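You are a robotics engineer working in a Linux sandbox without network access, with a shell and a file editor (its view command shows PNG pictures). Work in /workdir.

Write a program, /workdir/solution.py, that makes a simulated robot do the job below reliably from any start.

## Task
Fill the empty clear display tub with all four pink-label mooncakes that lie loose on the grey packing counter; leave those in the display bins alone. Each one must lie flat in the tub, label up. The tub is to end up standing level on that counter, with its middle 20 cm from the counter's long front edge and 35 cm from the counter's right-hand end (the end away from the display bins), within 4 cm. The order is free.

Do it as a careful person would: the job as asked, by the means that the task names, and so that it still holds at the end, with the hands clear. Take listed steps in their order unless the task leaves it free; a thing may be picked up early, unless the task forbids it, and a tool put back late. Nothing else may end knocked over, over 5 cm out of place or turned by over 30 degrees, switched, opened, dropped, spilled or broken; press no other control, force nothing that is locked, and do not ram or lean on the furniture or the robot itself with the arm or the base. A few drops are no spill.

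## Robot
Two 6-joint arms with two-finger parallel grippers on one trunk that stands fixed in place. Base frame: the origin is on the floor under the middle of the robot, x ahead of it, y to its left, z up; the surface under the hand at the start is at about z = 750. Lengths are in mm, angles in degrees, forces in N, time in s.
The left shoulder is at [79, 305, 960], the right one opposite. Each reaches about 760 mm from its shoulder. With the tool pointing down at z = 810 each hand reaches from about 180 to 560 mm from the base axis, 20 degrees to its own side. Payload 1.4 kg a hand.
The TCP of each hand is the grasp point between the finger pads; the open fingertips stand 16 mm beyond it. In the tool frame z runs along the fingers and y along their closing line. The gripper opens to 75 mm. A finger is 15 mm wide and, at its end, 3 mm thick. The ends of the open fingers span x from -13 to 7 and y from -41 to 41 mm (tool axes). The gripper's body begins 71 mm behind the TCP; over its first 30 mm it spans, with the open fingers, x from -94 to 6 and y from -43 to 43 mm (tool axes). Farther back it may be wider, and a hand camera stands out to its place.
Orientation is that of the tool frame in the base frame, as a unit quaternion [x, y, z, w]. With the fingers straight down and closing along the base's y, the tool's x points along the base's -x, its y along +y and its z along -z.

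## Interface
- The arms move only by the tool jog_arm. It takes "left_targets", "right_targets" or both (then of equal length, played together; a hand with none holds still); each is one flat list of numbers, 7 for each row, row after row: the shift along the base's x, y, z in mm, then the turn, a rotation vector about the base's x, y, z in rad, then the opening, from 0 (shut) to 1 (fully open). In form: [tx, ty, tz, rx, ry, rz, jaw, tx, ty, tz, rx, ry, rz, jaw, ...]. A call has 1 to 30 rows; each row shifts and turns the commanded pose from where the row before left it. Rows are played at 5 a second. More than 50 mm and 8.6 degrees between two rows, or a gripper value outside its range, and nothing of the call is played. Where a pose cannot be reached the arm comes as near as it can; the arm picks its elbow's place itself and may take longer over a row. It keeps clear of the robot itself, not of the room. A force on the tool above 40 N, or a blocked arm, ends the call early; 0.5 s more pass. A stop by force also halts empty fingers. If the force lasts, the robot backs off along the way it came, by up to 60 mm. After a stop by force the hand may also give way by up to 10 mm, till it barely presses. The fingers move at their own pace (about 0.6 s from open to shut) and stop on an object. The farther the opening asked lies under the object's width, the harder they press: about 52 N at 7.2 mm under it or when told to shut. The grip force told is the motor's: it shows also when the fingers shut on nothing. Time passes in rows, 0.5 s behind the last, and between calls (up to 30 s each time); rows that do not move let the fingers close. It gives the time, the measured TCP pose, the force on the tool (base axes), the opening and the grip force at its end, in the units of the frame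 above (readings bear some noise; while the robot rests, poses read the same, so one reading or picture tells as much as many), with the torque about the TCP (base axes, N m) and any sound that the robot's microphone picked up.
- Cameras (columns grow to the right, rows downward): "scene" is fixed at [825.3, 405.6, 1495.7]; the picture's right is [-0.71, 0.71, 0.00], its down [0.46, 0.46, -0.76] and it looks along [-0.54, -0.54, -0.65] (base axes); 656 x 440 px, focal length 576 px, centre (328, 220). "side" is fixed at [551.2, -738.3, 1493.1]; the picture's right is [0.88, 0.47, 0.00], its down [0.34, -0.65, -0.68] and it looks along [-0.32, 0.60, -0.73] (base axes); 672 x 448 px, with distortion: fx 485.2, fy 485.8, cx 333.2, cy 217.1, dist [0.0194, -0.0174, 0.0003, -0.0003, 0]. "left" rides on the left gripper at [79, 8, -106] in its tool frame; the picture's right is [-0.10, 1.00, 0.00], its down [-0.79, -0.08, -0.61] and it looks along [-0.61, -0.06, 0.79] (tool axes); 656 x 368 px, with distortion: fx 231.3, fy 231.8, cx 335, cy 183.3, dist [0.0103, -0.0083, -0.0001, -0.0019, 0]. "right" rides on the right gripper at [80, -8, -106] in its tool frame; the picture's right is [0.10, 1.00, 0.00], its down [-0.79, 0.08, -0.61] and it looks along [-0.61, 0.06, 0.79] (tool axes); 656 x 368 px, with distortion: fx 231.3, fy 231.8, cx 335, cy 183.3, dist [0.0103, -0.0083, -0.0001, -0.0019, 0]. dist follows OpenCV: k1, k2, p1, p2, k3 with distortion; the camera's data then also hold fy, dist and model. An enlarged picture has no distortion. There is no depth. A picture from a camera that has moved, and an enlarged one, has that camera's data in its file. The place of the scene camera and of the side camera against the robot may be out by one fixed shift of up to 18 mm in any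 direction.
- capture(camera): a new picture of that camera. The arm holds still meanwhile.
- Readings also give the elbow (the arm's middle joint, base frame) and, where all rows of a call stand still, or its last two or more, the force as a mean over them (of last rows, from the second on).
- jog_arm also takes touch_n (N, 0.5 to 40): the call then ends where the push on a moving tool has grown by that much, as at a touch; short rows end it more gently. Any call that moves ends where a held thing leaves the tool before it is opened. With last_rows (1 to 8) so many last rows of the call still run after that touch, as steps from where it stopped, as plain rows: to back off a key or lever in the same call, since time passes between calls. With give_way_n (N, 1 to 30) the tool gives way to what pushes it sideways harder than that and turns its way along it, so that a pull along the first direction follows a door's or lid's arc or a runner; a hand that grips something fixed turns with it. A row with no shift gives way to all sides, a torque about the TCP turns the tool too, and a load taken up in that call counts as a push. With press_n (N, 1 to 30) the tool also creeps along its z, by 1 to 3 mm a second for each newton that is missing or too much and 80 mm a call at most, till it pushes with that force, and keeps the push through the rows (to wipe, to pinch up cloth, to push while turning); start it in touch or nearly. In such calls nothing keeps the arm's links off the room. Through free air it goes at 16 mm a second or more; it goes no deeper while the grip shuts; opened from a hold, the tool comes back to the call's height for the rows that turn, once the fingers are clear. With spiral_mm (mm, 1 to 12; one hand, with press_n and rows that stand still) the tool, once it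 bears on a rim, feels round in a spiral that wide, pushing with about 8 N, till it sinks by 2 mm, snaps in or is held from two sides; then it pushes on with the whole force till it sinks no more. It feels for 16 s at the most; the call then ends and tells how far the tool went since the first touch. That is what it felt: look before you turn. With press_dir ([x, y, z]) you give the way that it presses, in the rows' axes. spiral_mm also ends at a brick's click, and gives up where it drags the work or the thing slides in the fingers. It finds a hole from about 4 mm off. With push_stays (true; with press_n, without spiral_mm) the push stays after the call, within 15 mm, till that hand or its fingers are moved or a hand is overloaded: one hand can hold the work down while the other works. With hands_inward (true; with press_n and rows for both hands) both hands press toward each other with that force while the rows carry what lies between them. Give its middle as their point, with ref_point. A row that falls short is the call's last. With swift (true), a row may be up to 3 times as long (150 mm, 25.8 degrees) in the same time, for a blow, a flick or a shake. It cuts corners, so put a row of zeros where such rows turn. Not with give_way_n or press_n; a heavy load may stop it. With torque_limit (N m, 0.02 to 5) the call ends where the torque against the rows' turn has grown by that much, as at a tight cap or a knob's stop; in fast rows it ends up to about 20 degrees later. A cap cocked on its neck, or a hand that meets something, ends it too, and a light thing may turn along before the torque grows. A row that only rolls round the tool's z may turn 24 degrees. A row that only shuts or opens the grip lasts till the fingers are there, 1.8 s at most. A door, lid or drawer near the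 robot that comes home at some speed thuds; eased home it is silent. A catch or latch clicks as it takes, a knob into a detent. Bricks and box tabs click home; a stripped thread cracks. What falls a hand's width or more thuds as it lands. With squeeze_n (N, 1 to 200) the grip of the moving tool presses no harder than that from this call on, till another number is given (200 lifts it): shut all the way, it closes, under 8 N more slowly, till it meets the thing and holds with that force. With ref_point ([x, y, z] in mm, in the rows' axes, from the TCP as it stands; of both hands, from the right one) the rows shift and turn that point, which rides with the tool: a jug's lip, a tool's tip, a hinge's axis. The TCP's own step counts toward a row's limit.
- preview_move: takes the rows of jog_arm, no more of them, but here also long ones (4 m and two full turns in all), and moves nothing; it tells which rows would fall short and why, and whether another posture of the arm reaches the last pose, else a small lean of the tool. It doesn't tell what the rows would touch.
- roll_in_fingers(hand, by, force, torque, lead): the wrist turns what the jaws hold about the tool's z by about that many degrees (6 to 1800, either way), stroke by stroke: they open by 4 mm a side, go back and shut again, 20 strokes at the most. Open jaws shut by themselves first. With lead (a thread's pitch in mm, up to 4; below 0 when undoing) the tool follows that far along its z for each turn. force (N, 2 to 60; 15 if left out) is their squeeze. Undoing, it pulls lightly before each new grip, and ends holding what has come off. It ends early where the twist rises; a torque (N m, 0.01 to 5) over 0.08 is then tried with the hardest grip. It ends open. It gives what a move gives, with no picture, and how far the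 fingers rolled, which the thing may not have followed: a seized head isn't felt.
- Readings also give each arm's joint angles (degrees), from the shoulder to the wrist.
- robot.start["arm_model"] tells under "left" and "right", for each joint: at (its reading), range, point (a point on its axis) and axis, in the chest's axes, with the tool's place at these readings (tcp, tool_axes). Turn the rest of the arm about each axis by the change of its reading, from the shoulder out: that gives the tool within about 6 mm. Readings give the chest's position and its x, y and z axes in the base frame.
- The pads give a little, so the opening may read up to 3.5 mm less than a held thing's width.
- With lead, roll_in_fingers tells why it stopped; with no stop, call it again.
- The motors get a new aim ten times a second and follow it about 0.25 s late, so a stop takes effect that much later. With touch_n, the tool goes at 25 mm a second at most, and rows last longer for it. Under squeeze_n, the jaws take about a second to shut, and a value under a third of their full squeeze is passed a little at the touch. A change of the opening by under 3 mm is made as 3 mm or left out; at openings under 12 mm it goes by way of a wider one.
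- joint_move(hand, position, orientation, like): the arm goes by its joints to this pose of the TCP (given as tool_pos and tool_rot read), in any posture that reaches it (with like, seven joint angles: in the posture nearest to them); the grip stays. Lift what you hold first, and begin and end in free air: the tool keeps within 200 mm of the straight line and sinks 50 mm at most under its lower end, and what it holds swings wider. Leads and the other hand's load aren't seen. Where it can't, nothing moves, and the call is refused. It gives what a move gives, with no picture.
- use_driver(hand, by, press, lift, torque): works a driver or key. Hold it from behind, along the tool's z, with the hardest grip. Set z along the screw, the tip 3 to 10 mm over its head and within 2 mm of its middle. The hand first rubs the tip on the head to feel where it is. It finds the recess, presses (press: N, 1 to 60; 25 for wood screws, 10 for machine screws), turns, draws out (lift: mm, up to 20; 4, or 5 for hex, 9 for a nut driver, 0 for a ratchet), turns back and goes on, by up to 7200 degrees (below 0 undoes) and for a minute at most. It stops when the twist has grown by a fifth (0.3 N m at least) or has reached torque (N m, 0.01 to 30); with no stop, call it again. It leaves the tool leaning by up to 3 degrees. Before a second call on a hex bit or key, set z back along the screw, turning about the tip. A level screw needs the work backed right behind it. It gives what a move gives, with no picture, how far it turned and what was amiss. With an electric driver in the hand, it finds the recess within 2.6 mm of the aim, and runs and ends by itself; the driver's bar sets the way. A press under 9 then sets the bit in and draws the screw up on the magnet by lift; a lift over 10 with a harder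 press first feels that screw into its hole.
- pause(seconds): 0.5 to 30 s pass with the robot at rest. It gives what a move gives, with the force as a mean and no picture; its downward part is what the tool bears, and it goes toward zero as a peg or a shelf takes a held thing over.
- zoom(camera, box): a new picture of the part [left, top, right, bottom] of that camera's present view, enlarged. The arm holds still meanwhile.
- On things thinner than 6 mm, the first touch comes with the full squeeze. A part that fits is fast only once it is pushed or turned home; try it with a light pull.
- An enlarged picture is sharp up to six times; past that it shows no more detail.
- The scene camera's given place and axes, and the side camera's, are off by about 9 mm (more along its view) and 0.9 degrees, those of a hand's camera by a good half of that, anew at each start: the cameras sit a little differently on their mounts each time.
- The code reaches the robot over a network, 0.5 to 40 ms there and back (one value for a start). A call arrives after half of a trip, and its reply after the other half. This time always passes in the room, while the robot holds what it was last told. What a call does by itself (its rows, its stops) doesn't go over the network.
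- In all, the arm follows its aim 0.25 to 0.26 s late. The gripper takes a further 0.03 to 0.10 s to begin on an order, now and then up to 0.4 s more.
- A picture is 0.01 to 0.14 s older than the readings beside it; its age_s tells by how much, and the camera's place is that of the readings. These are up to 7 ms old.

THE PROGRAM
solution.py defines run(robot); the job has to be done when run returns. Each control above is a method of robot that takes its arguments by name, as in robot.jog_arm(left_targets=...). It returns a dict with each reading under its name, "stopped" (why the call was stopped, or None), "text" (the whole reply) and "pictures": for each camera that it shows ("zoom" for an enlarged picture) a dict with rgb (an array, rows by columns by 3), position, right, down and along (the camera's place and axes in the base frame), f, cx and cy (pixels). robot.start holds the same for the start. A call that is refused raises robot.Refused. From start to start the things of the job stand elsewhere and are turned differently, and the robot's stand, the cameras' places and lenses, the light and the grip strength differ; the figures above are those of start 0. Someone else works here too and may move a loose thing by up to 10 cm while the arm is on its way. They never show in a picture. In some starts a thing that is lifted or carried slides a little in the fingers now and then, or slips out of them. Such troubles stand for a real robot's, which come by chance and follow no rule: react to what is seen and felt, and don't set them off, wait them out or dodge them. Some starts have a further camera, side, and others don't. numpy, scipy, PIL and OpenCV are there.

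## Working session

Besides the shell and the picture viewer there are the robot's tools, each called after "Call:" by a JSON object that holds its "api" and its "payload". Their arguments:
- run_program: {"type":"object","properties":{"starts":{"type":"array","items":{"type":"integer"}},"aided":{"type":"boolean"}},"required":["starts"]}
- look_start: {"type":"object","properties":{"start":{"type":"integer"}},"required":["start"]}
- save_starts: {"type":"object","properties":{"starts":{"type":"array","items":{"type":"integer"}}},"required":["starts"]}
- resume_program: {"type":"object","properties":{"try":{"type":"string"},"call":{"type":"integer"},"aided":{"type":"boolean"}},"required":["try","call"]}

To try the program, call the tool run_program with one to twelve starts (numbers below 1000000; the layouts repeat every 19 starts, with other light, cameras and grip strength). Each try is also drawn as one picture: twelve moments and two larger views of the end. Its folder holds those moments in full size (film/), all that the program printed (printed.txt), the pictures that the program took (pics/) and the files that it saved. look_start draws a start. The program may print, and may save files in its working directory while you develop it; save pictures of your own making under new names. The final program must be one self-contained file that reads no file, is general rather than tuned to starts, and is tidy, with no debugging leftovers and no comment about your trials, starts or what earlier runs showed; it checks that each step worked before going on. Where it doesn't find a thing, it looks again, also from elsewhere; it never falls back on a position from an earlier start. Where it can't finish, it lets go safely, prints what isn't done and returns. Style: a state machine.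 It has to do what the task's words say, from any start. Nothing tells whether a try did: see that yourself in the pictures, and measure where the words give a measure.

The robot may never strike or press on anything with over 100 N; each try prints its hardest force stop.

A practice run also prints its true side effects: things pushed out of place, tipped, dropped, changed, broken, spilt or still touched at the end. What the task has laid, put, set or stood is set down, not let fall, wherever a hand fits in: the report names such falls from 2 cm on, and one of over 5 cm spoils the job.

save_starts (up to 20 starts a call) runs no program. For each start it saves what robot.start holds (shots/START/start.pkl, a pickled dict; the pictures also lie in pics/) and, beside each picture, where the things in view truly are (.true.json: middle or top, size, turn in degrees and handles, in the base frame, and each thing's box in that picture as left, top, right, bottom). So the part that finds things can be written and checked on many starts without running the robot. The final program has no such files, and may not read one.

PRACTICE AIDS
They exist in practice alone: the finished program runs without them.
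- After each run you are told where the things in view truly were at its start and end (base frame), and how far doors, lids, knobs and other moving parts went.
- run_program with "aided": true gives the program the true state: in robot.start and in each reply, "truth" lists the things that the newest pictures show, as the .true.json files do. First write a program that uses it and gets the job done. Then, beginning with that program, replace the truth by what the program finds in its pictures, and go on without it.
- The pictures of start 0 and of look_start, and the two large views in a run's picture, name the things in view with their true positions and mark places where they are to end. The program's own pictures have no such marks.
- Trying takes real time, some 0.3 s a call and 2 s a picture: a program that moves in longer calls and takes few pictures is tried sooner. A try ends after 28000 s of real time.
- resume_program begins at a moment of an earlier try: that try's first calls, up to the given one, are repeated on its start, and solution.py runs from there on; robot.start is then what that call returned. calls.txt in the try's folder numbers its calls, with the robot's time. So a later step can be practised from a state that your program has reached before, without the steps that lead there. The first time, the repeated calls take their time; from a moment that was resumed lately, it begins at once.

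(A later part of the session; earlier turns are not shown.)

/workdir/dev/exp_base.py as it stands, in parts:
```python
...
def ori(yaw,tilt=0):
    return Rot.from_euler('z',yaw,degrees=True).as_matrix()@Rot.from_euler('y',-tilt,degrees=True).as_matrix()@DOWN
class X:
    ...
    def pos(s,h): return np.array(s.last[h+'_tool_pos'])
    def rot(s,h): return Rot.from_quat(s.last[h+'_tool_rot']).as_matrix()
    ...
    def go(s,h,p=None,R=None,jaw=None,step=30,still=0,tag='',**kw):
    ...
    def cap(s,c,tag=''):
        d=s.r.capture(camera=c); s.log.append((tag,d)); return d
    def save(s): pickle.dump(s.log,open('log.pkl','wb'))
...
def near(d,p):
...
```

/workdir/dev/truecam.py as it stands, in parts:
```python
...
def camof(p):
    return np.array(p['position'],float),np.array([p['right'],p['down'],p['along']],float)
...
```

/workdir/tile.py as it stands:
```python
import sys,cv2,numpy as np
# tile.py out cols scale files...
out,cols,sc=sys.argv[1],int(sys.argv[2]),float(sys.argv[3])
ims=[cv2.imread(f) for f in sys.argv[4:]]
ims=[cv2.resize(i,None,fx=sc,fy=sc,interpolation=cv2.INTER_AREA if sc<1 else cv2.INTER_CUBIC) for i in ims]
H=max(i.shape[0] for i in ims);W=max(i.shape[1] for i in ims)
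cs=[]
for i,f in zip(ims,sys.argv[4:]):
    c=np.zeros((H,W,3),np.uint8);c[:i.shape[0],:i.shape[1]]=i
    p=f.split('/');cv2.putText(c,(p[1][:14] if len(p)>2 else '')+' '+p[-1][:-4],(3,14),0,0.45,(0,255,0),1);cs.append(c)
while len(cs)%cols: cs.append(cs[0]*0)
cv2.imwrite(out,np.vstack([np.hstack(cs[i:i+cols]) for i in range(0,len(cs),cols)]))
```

View /workdir/tmp/a.png

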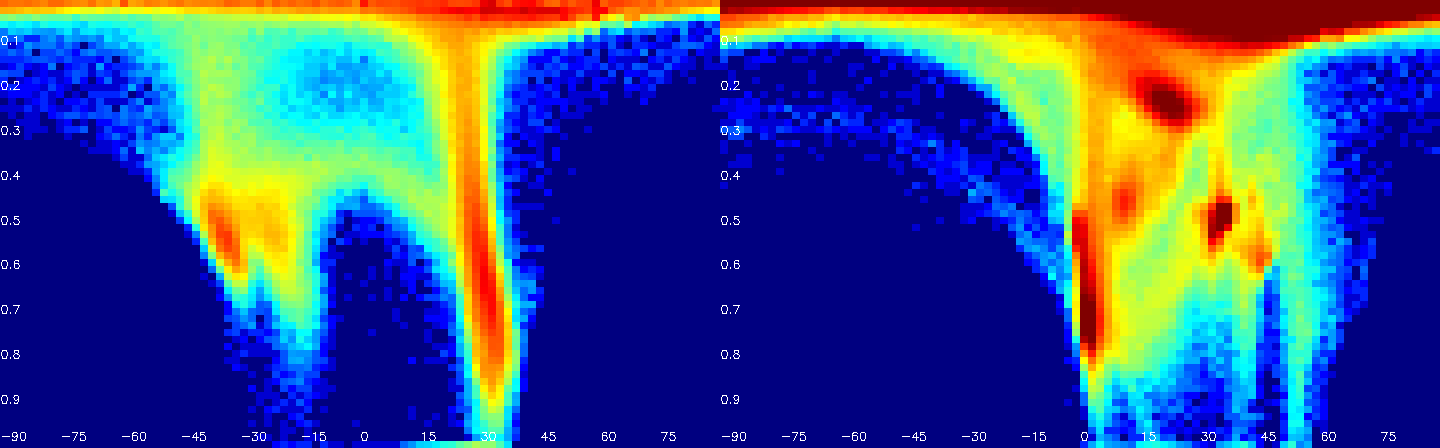

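```bash
cd /workdir; cat dev/exp_base.py > solution.py; cat >> solution.py <<'E'
def proj(p,P):
    v=np.array(P)-p['position']; z=v@p['along']; return np.array([v@p['right']/z*p['f']+p['cx'],v@p['down']/z*p['f']+p['cy']])
def run(robot):
    x=X(robot); h='left'
    x.go('right',[200,-480,980],ori(-50))
    for cam,P,w in [('scene',[736,137,762],55),('side',[736,137,762],55),('side',[475,192,762],55),('scene',[371,-94,800],140),('side',[371,-94,800],140),('scene',[270,-550,750],60)]:
        u=proj(robot.start['pictures'][cam],P)
        d=robot.zoom(camera=cam,box=[max(0,int(u[0]-w)),max(0,int(u[1]-w*2/3)),int(u[0]+w),int(u[1]+w*2/3)]); x.log.append(('zoom',d))
    c=np.array([736,137,762.]); az=np.degrees(np.arctan2(c[1]-300,c[0]-60)); u=np.array([np.cos(np.radians(az)),np.sin(np.radians(az)),0]); B=np.array([60,300,0.])
    x.go(h,B+u*400+[0,0,960],ori(az,20))
    x.go(h,B+u*620+[0,0,860],ori(az,50)); x.cap(h)
    x.go(h,B+u*670+[0,0,815],ori(az,50)); x.cap(h)
    x.go(h,B+u*688+[0,0,795],ori(az,50),step=10); x.cap(h)
    for z in (785,778,772,768):
        d=x.go(h,B+u*688+[0,0,z],ori(az,50),step=4,touch_n=8); 
        if x.pos(h)[2]<768 or d['stopped']: break
    x.cap(h); print(d['text'])
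    P=x.pos(h)-x.rot(h)[:,2]*50; cam='scene'; u2=proj(robot.start['pictures'][cam],P); w=120
    d=robot.zoom(camera=cam,box=[max(0,int(u2[0]-w)),max(0,int(u2[1]-w*2/3)),int(u2[0]+w),int(u2[1]+w*2/3)]); x.log.append(('zoom',d))
    d=x.go(h,jaw=0,squeeze_n=5,tag='shut',still=4); print(near(x.cap(h),c))
    x.go(h,x.cp[h]-u*100+[0,0,10],step=10); print(near(x.cap(h),c))
    x.go(h,x.cp[h]+[0,0,30],step=10); print(near(x.cap(h),c))
    x.go(h,x.cp[h]-[0,0,35],step=10); print(near(x.cap(h),c))
    x.go(h,jaw=1)
    x.go(h,x.cp[h]+[0,0,60]); print(near(x.cap(h),c))
    x.save()
E
```

```text
(no output)
```

Call:
{"api": "run_program", "payload": {"starts": [2], "aided": true}}

```text
start 2: the program ran to its end; ended at 25 s after 28 calls; force stops 0; side effects: none; picture: runs/008_start2/film.png
truly, at the start (base frame, mm): mooncake middle [363.0, 265.0, 762.0], turned -104.0 degrees; clear display tub top [371.0, -94.0, 754.0], turned -88.0 degrees; mooncake middle [475.0, 192.0, 762.0], turned 15.0 degrees; mooncake middle [407.0, -417.0, 762.0], turned -177.0 degrees; mooncake middle [736.0, 137.0, 762.0], turned -45.0 degrees; clear display tub middle [371.0, -94.0, 787.0], turned -88.0 degrees; packing counter top [630.0, 185.0, 750.0], turned -90.0 degrees; shop scale tare button middle [577.0, 515.0, 814.0], slid to -0.0 (shut 0.0, open 2.0)
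truly, at the end (base frame, mm): mooncake middle [363.0, 265.0, 762.0], turned -104.0 degrees; clear display tub top [371.0, -94.0, 754.0], turned -88.0 degrees; mooncake middle [475.0, 192.0, 762.0], turned 15.0 degrees; mooncake middle [407.0, -417.0, 762.0], turned -177.0 degrees; mooncake middle [718.0, 145.0, 762.0]; clear display tub middle [371.0, -94.0, 787.0], turned -88.0 degrees; packing counter top [630.0, 185.0, 750.0], turned -90.0 degrees; green print button middle [817.0, 237.0, 859.0], slid to -0.0 (shut 0.0, open 3.0); printer power switch middle [818.0, 328.0, 862.0], turned to 10.0 degrees (shut -10.0, open 10.0); red-label pastry middle [720.0, -64.0, 762.0], turned -90.0 degrees; label printer middle [869.0, 280.0, 802.0], turned -90.0 degrees; printer cover middle [916.0, 280.0, 862.0], turned to -0.0 degrees (shut 0.0, open 105.0); tongs middle [850.0, -75.0, 765.0], turned -87.0 degrees; shop scale tare button middle [577.0, 515.0, 814.0], slid to -0.0 (shut 0.0, open 2.0); label printer cord middle [969.0, 389.0, 785.0]; shop scale middle [720.0, 575.0, 960.0], turned -90.0 degrees
truly, parts that move: shop scale tare button slides from 0 (shut) to 2 (open) mm: -0 at the start, -0 to -0 on the way, -0 at the end; green print button slides from 0 (shut) to 3 (open) mm: -0 at the start, -0 to -0 on the way, -0 at the end; printer power switch turns from -10 (shut) to 10 (open) degrees: 10 at the start, 10 to 10 on the way, 10 at the end; printer cover turns from 0 (shut) to 105 (open) degrees: -0 at the start, -0 to -0 on the way, -0 at the end
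 978.9]
right_tool_rot: [0.423, 0.906, -0.001, -0.004]
right_contact_force: [1.2, 0.2, 0.6]
right_moment: [-0.06, -0.02, 0.03]
right_width: 75.1
right_gripper_force: 0.1
right_joint angles: [-51.5, -0.6, 0.0, 105.5, 75.5, 90.3, -1.5]
right_elbow: [71.0, -313.0, 1223.8]
left joints allow a turn about the tool's z of: [120.0, -120.0]
chest position: [-0.1, 0.2, 960.0]
chest axes: [[1.0, 0.0, 0.0], [0.0, 1.0, 0.0], [0.0, 0.0, 1.0]]
stopped in row 3 (left hand): the force on the tool changed by as much as was asked; the commanded pose now lies on the row's line, as far along as the tool got
shut left t 17.6 cmd [728.8 138.7 785. ] err [-0.   0.4 15.9] rerr [0.1 0.2 0. ] F [-3.6, 2.0, 0.0] w 0.0 0.0 stop None q [13.5, 81.2, 0.0, 25.1, 24.0, 90.0, 0.0]
{'name': 'mooncake', 'centre': [736.0, 137.0, 762.0], 'size': [84.0, 61.0, 25.0], 'yaw': -45.0, 'tilt': 0, 'foot_top_z': [750.0, 775.0]}
 left t 20.3 cmd [631.6 162.2 795. ] err [-1.1  1.   7.3] rerr [0.3 1.  0.1] F [9.2, -2.8, -3.0] w 0.0 0.2 stop None q [13.5, 50.0, 0.0, 86.5, -5.5, 90.0, -0.1]
{'name': 'mooncake', 'centre': [718.0, 145.0, 762.0], 'corners': [[768.0, 147.0, 764.0], [699.0, 191.0, 765.0], [667.0, 143.0, 762.0], [737.0, 98.0, 765.0]], 'top_z': 774.0, 'yaw': -32.6309384740745}
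 left t 21.4 cmd [631.6 162.2 825. ] err [-3.1  1.1  2.8] rerr [0.3 1.2 0.1] F [1.1, 0.0, -3.9] w 0.0 0.0 stop None q [13.5, 46.7, 0.0, 86.0, -1.4, 90.0, -0.1]
{'name': 'mooncake', 'centre': [718.0, 145.0, 762.0], 'corners': [[768.0, 147.0, 764.0], [699.0, 191.0, 765.0], [667.0, 143.0, 762.0], [737.0, 98.0, 765.0]], 'top_z': 774.0, 'yaw': -32.6309384740745}
 left t 22.7 cmd [631.6 162.2 790. ] err [ 2.3 -0.8 22.5] rerr [-0.  -0.4 -0.1] F [-3.6, 1.3, 2.9] w 0.0 0.0 stop None q [13.6, 49.0, 0.0, 86.7, -6.2, 90.0, 0.0]
{'name': 'mooncake', 'centre': [718.0, 145.0, 762.0], 'corners': [[768.0, 147.0, 764.0], [699.0, 191.0, 765.0], [667.0, 143.0, 762.0], [737.0, 98.0, 765.0]], 'top_z': 774.0, 'yaw': -32.6309384740745}
 left t 24.3 cmd [631.6 162.2 790. ] err [ 2.3 -0.1 23. ] rerr [-0.1 -0.4 -0. ] F [0.6, 0.7, 0.4] w 74.8 0.1 stop None q [13.5, 49.0, 0.0, 86.7, -6.1, 90.0, 0.0]
 left t 25.2 cmd [631.6 162.2 850. ] err [-2.1  1.9  4.9] rerr [0.3 0.8 0.1] F [0.7, -0.1, -2.9] w 74.8 0.1 stop None q [13.4, 44.0, 0.0, 84.3, 2.6, 90.0, -0.1]
{'name': 'mooncake', 'centre': [718.0, 145.0, 762.0], 'corners': [[768.0, 147.0, 764.0], [699.0, 191.0, 765.0], [667.0, 143.0, 762.0], [737.0, 98.0, 765.0]], 'top_z': 774.0, 'yaw': -32.6309384740745}
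```

```bash
cd /workdir; grep -E "^ ?(shut)? ?(left|right) t |allow|short" runs/008_start2/printed.txt | head -12| cut -c1-250;  python3 tile.py tmp/a.png 3 0.9 $(ls runs/008_start2/pics/*_zoom.png)  $(ls runs/008_start2/pics/*_left.png | tail -n +2)
```

```text
 right t 3.1 cmd [ 200. -480.  980.] err [-2.3  3.5 -1.4] rerr [ 0.2  0.4 -0.1] F [-1.8, 4.0, -3.6] w 75.1 0.0 stop None q [-51.5, -0.6, 0.0, 105.5, 75.5, 90.2, -1.6]
 left t 5.8 cmd [448.9 206.2 960. ] err [-4.4  1.1  1. ] rerr [-0.2  0.4 -0.3] F [-8.1, 2.2, -3.3] w 75.1 0.2 stop None q [13.4, 18.6, 0.0, 87.0, 54.8, 89.6, -0.3]
 left t 8.2 cmd [662.7 154.7 860. ] err [-2.6  2.9  4.2] rerr [0.1 0.3 0.1] F [-0.9, 0.0, 1.0] w 75.1 0.1 stop None q [13.3, 49.9, 0.0, 71.7, 8.7, 90.0, 0.0]
 left t 9.3 cmd [711.3 142.9 815. ] err [1.  0.8 7.7] rerr [-0.2 -0.5  0. ] F [-14.4, 2.8, 1.7] w 75.1 0.0 stop None q [13.5, 68.4, 0.0, 46.2, 14.9, 90.0, 0.1]
 left t 10.4 cmd [728.8 138.7 795. ] err [ 2.8  0.3 10.5] rerr [-0.2 -0.7  0. ] F [-6.1, 1.5, 2.2] w 75.1 0.2 stop None q [13.5, 80.7, 0.0, 25.6, 23.0, 90.0, 0.1]
 left t 11.6 cmd [728.8 138.7 785. ] err [-1.2  0.7 10.8] rerr [0.1 0.5 0.1] F [-3.8, 0.6, -0.2] w 75.1 0.0 stop stopped in row 3 (left hand): the force on the tool changed by as much as was asked; the commanded pose now lies on the row's line, as fa
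left joints allow a turn about the tool's z of: [120.0, -120.0]
shut left t 17.6 cmd [728.8 138.7 785. ] err [-0.   0.4 15.9] rerr [0.1 0.2 0. ] F [-3.6, 2.0, 0.0] w 0.0 0.0 stop None q [13.5, 81.2, 0.0, 25.1, 24.0, 90.0, 0.0]
 left t 20.3 cmd [631.6 162.2 795. ] err [-1.1  1.   7.3] rerr [0.3 1.  0.1] F [9.2, -2.8, -3.0] w 0.0 0.2 stop None q [13.5, 50.0, 0.0, 86.5, -5.5, 90.0, -0.1]
 left t 21.4 cmd [631.6 162.2 825. ] err [-3.1  1.1  2.8] rerr [0.3 1.2 0.1] F [1.1, 0.0, -3.9] w 0.0 0.0 stop None q [13.5, 46.7, 0.0, 86.0, -1.4, 90.0, -0.1]
 left t 22.7 cmd [631.6 162.2 790. ] err [ 2.3 -0.8 22.5] rerr [-0.  -0.4 -0.1] F [-3.6, 1.3, 2.9] w 0.0 0.0 stop None q [13.6, 49.0, 0.0, 86.7, -6.2, 90.0, 0.0]
 left t 24.3 cmd [631.6 162.2 790. ] err [ 2.3 -0.1 23. ] rerr [-0.1 -0.4 -0. ] F [0.6, 0.7, 0.4] w 74.8 0.1 stop None q [13.5, 49.0, 0.0, 86.7, -6.1, 90.0, 0.0]
```

View /workdir/tmp/a.png

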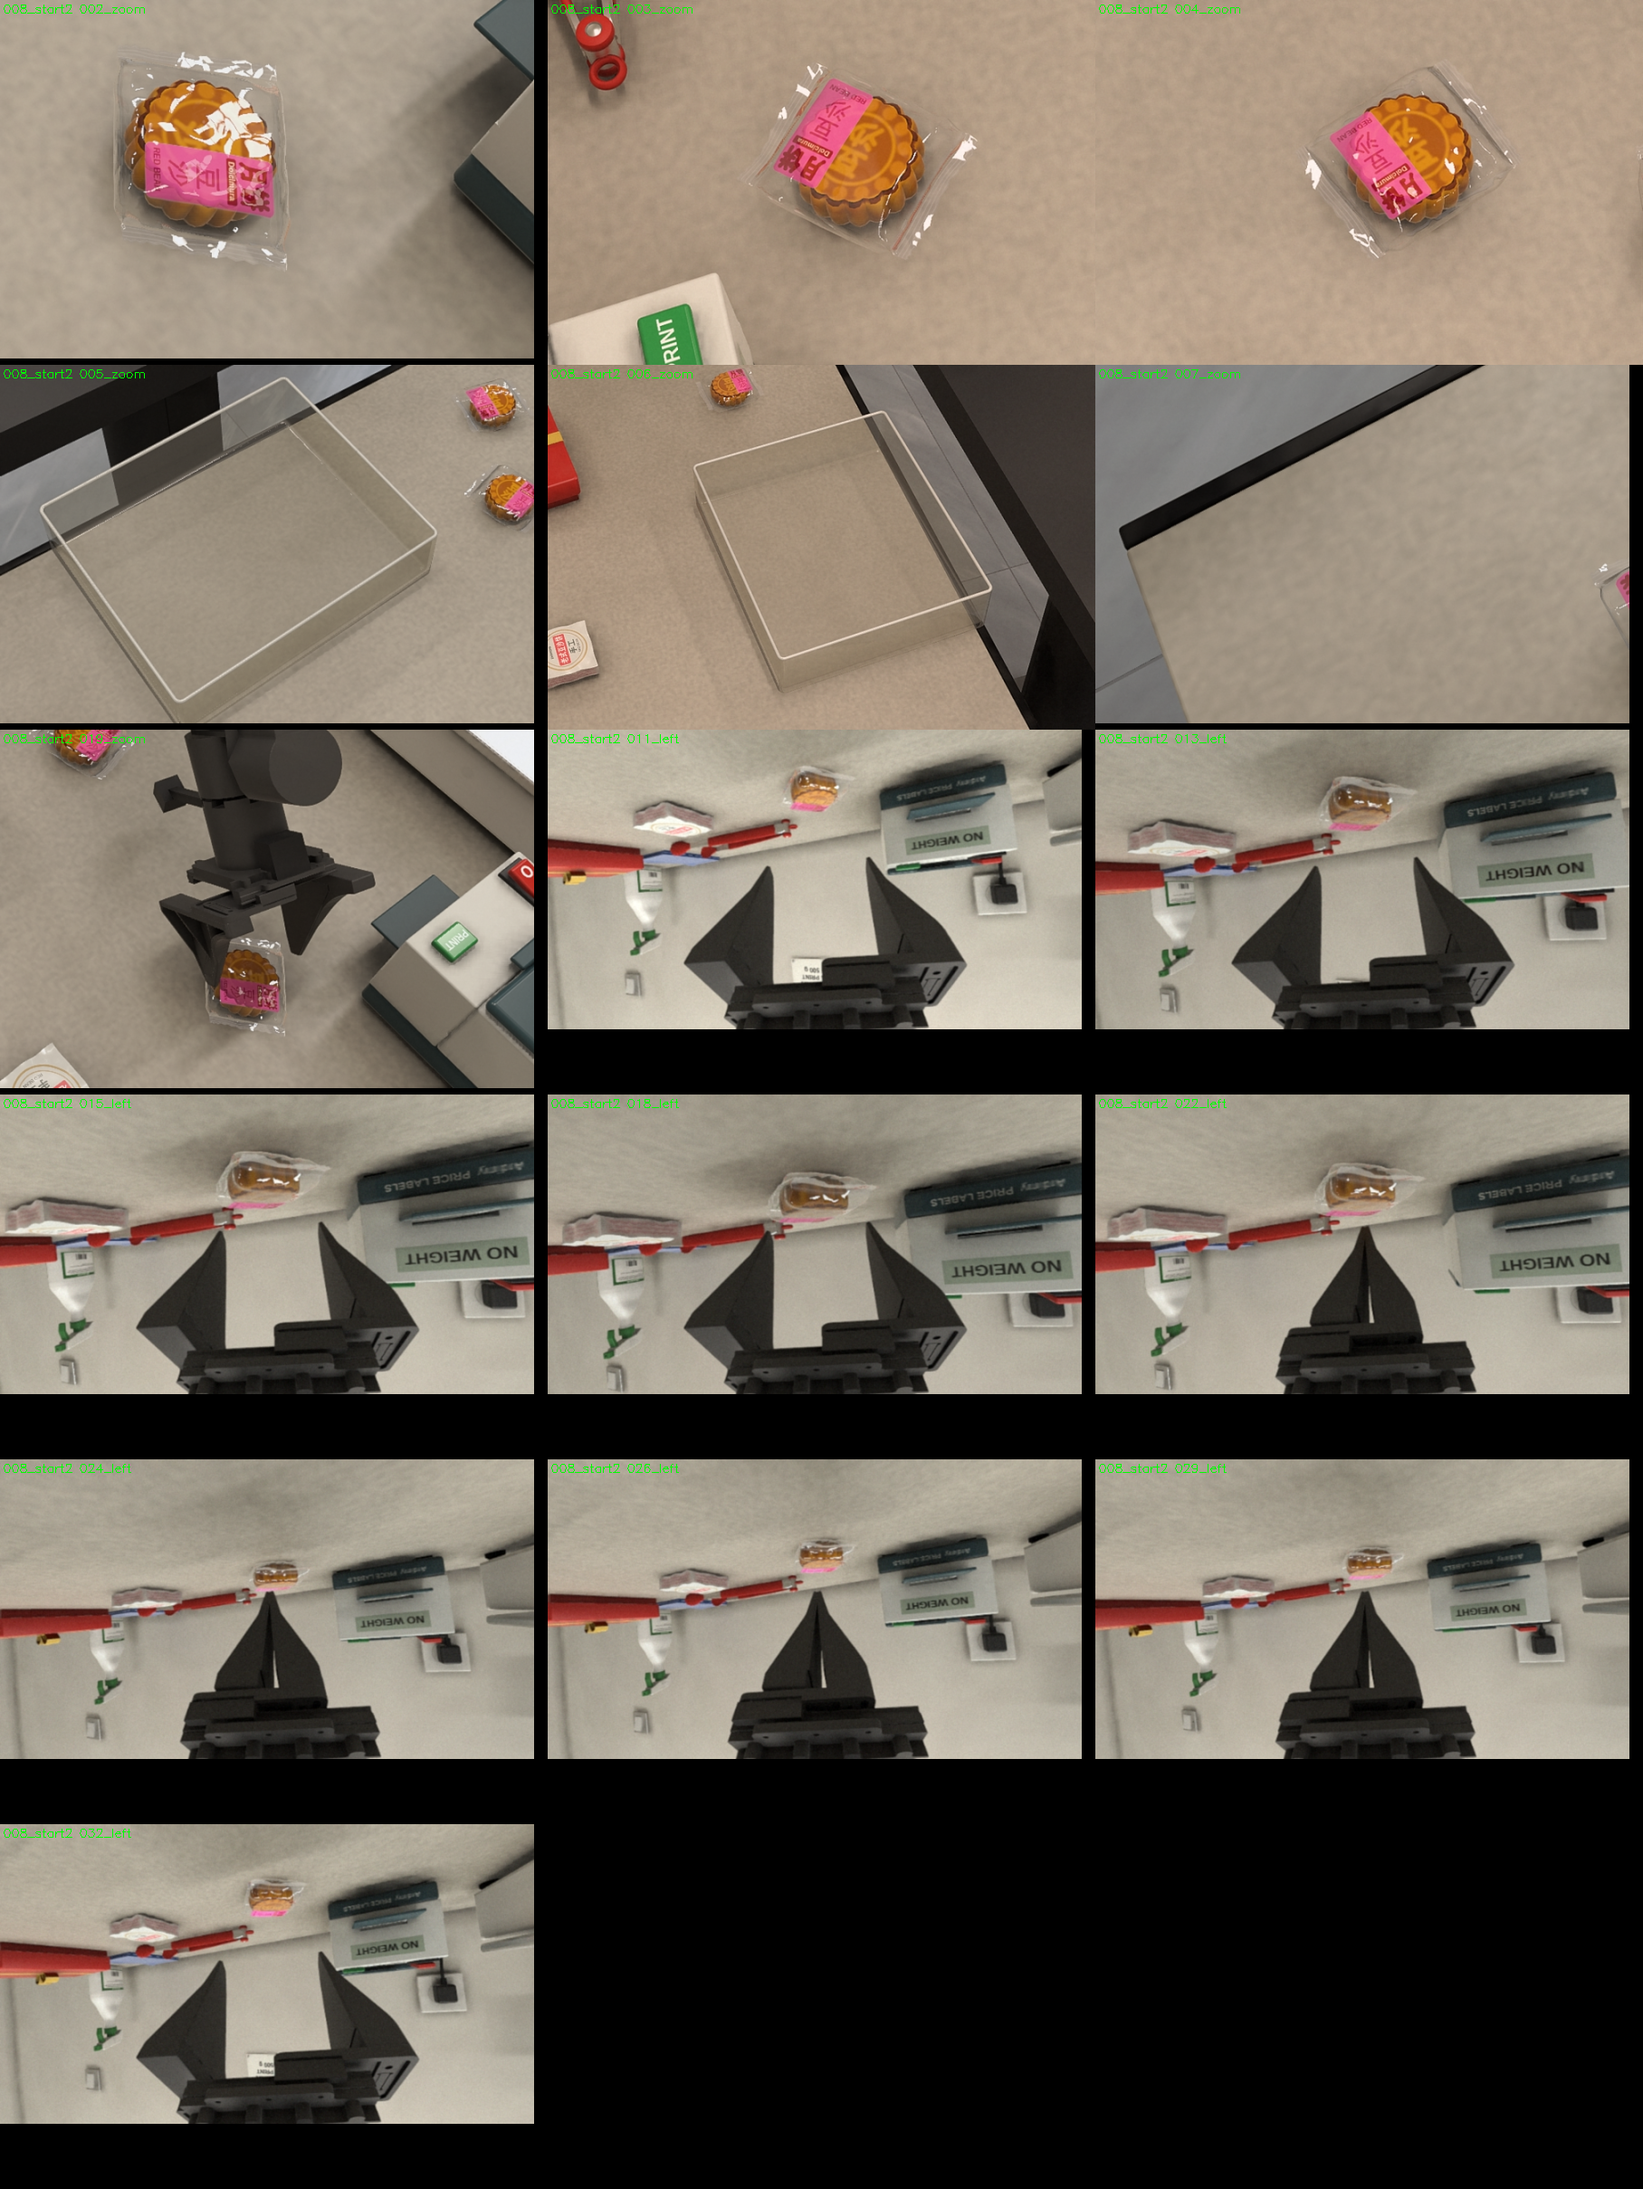

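```bash
cd /workdir; cat > dev/meas.py <<'E'
import pickle,numpy as np,cv2,sys
sys.path.insert(0,'dev')
from truecam import *
L=pickle.load(open('runs/008_start2/log.pkl','rb'))
Z=[d['pictures']['zoom'] for t,d in L if t=='zoom']
def rect(p,c,yaw,z,half,res,grid):
    u,v=np.meshgrid(np.arange(-half,half,res),np.arange(-half,half,res));a=np.radians(yaw)
    Q=np.stack([c[0]+u*np.cos(a)+v*np.sin(a),c[1]+u*np.sin(a)-v*np.cos(a),u*0+z],-1)
    w=proj(p,*camof(p),Q).astype('f4')
    im=cv2.remap(p['rgb'][:,:,::-1].copy(),w[...,0],w[...,1],cv2.INTER_LINEAR)
    for a in np.arange(-half,half,grid):
        k=int((a+half)/res)
        im[k,::3]=(0,160,0);im[::3,k]=(0,160,0);cv2.putText(im,str(a),(k,10),0,.3,(255,0,0));cv2.putText(im,str(a),(0,k),0,.3,(255,0,0))
    return im
o=[rect(Z[0],(736,137),-45,774,60,.25,10),rect(Z[1],(736,137),-45,774,60,.25,10),rect(Z[2],(475,192),15,774,60,.25,10)]
o2=[rect(Z[3],(371,-94),-88,823,180,.75,20),rect(Z[4],(371,-94),-88,823,180,.75,20),rect(Z[5],(230,-600),0,750,60,.25,10)]
cv2.imwrite('tmp/a.png',np.vstack([np.hstack(o),np.hstack(o2)]))
E
python3 dev/meas.py
```

```text
(no output)
```

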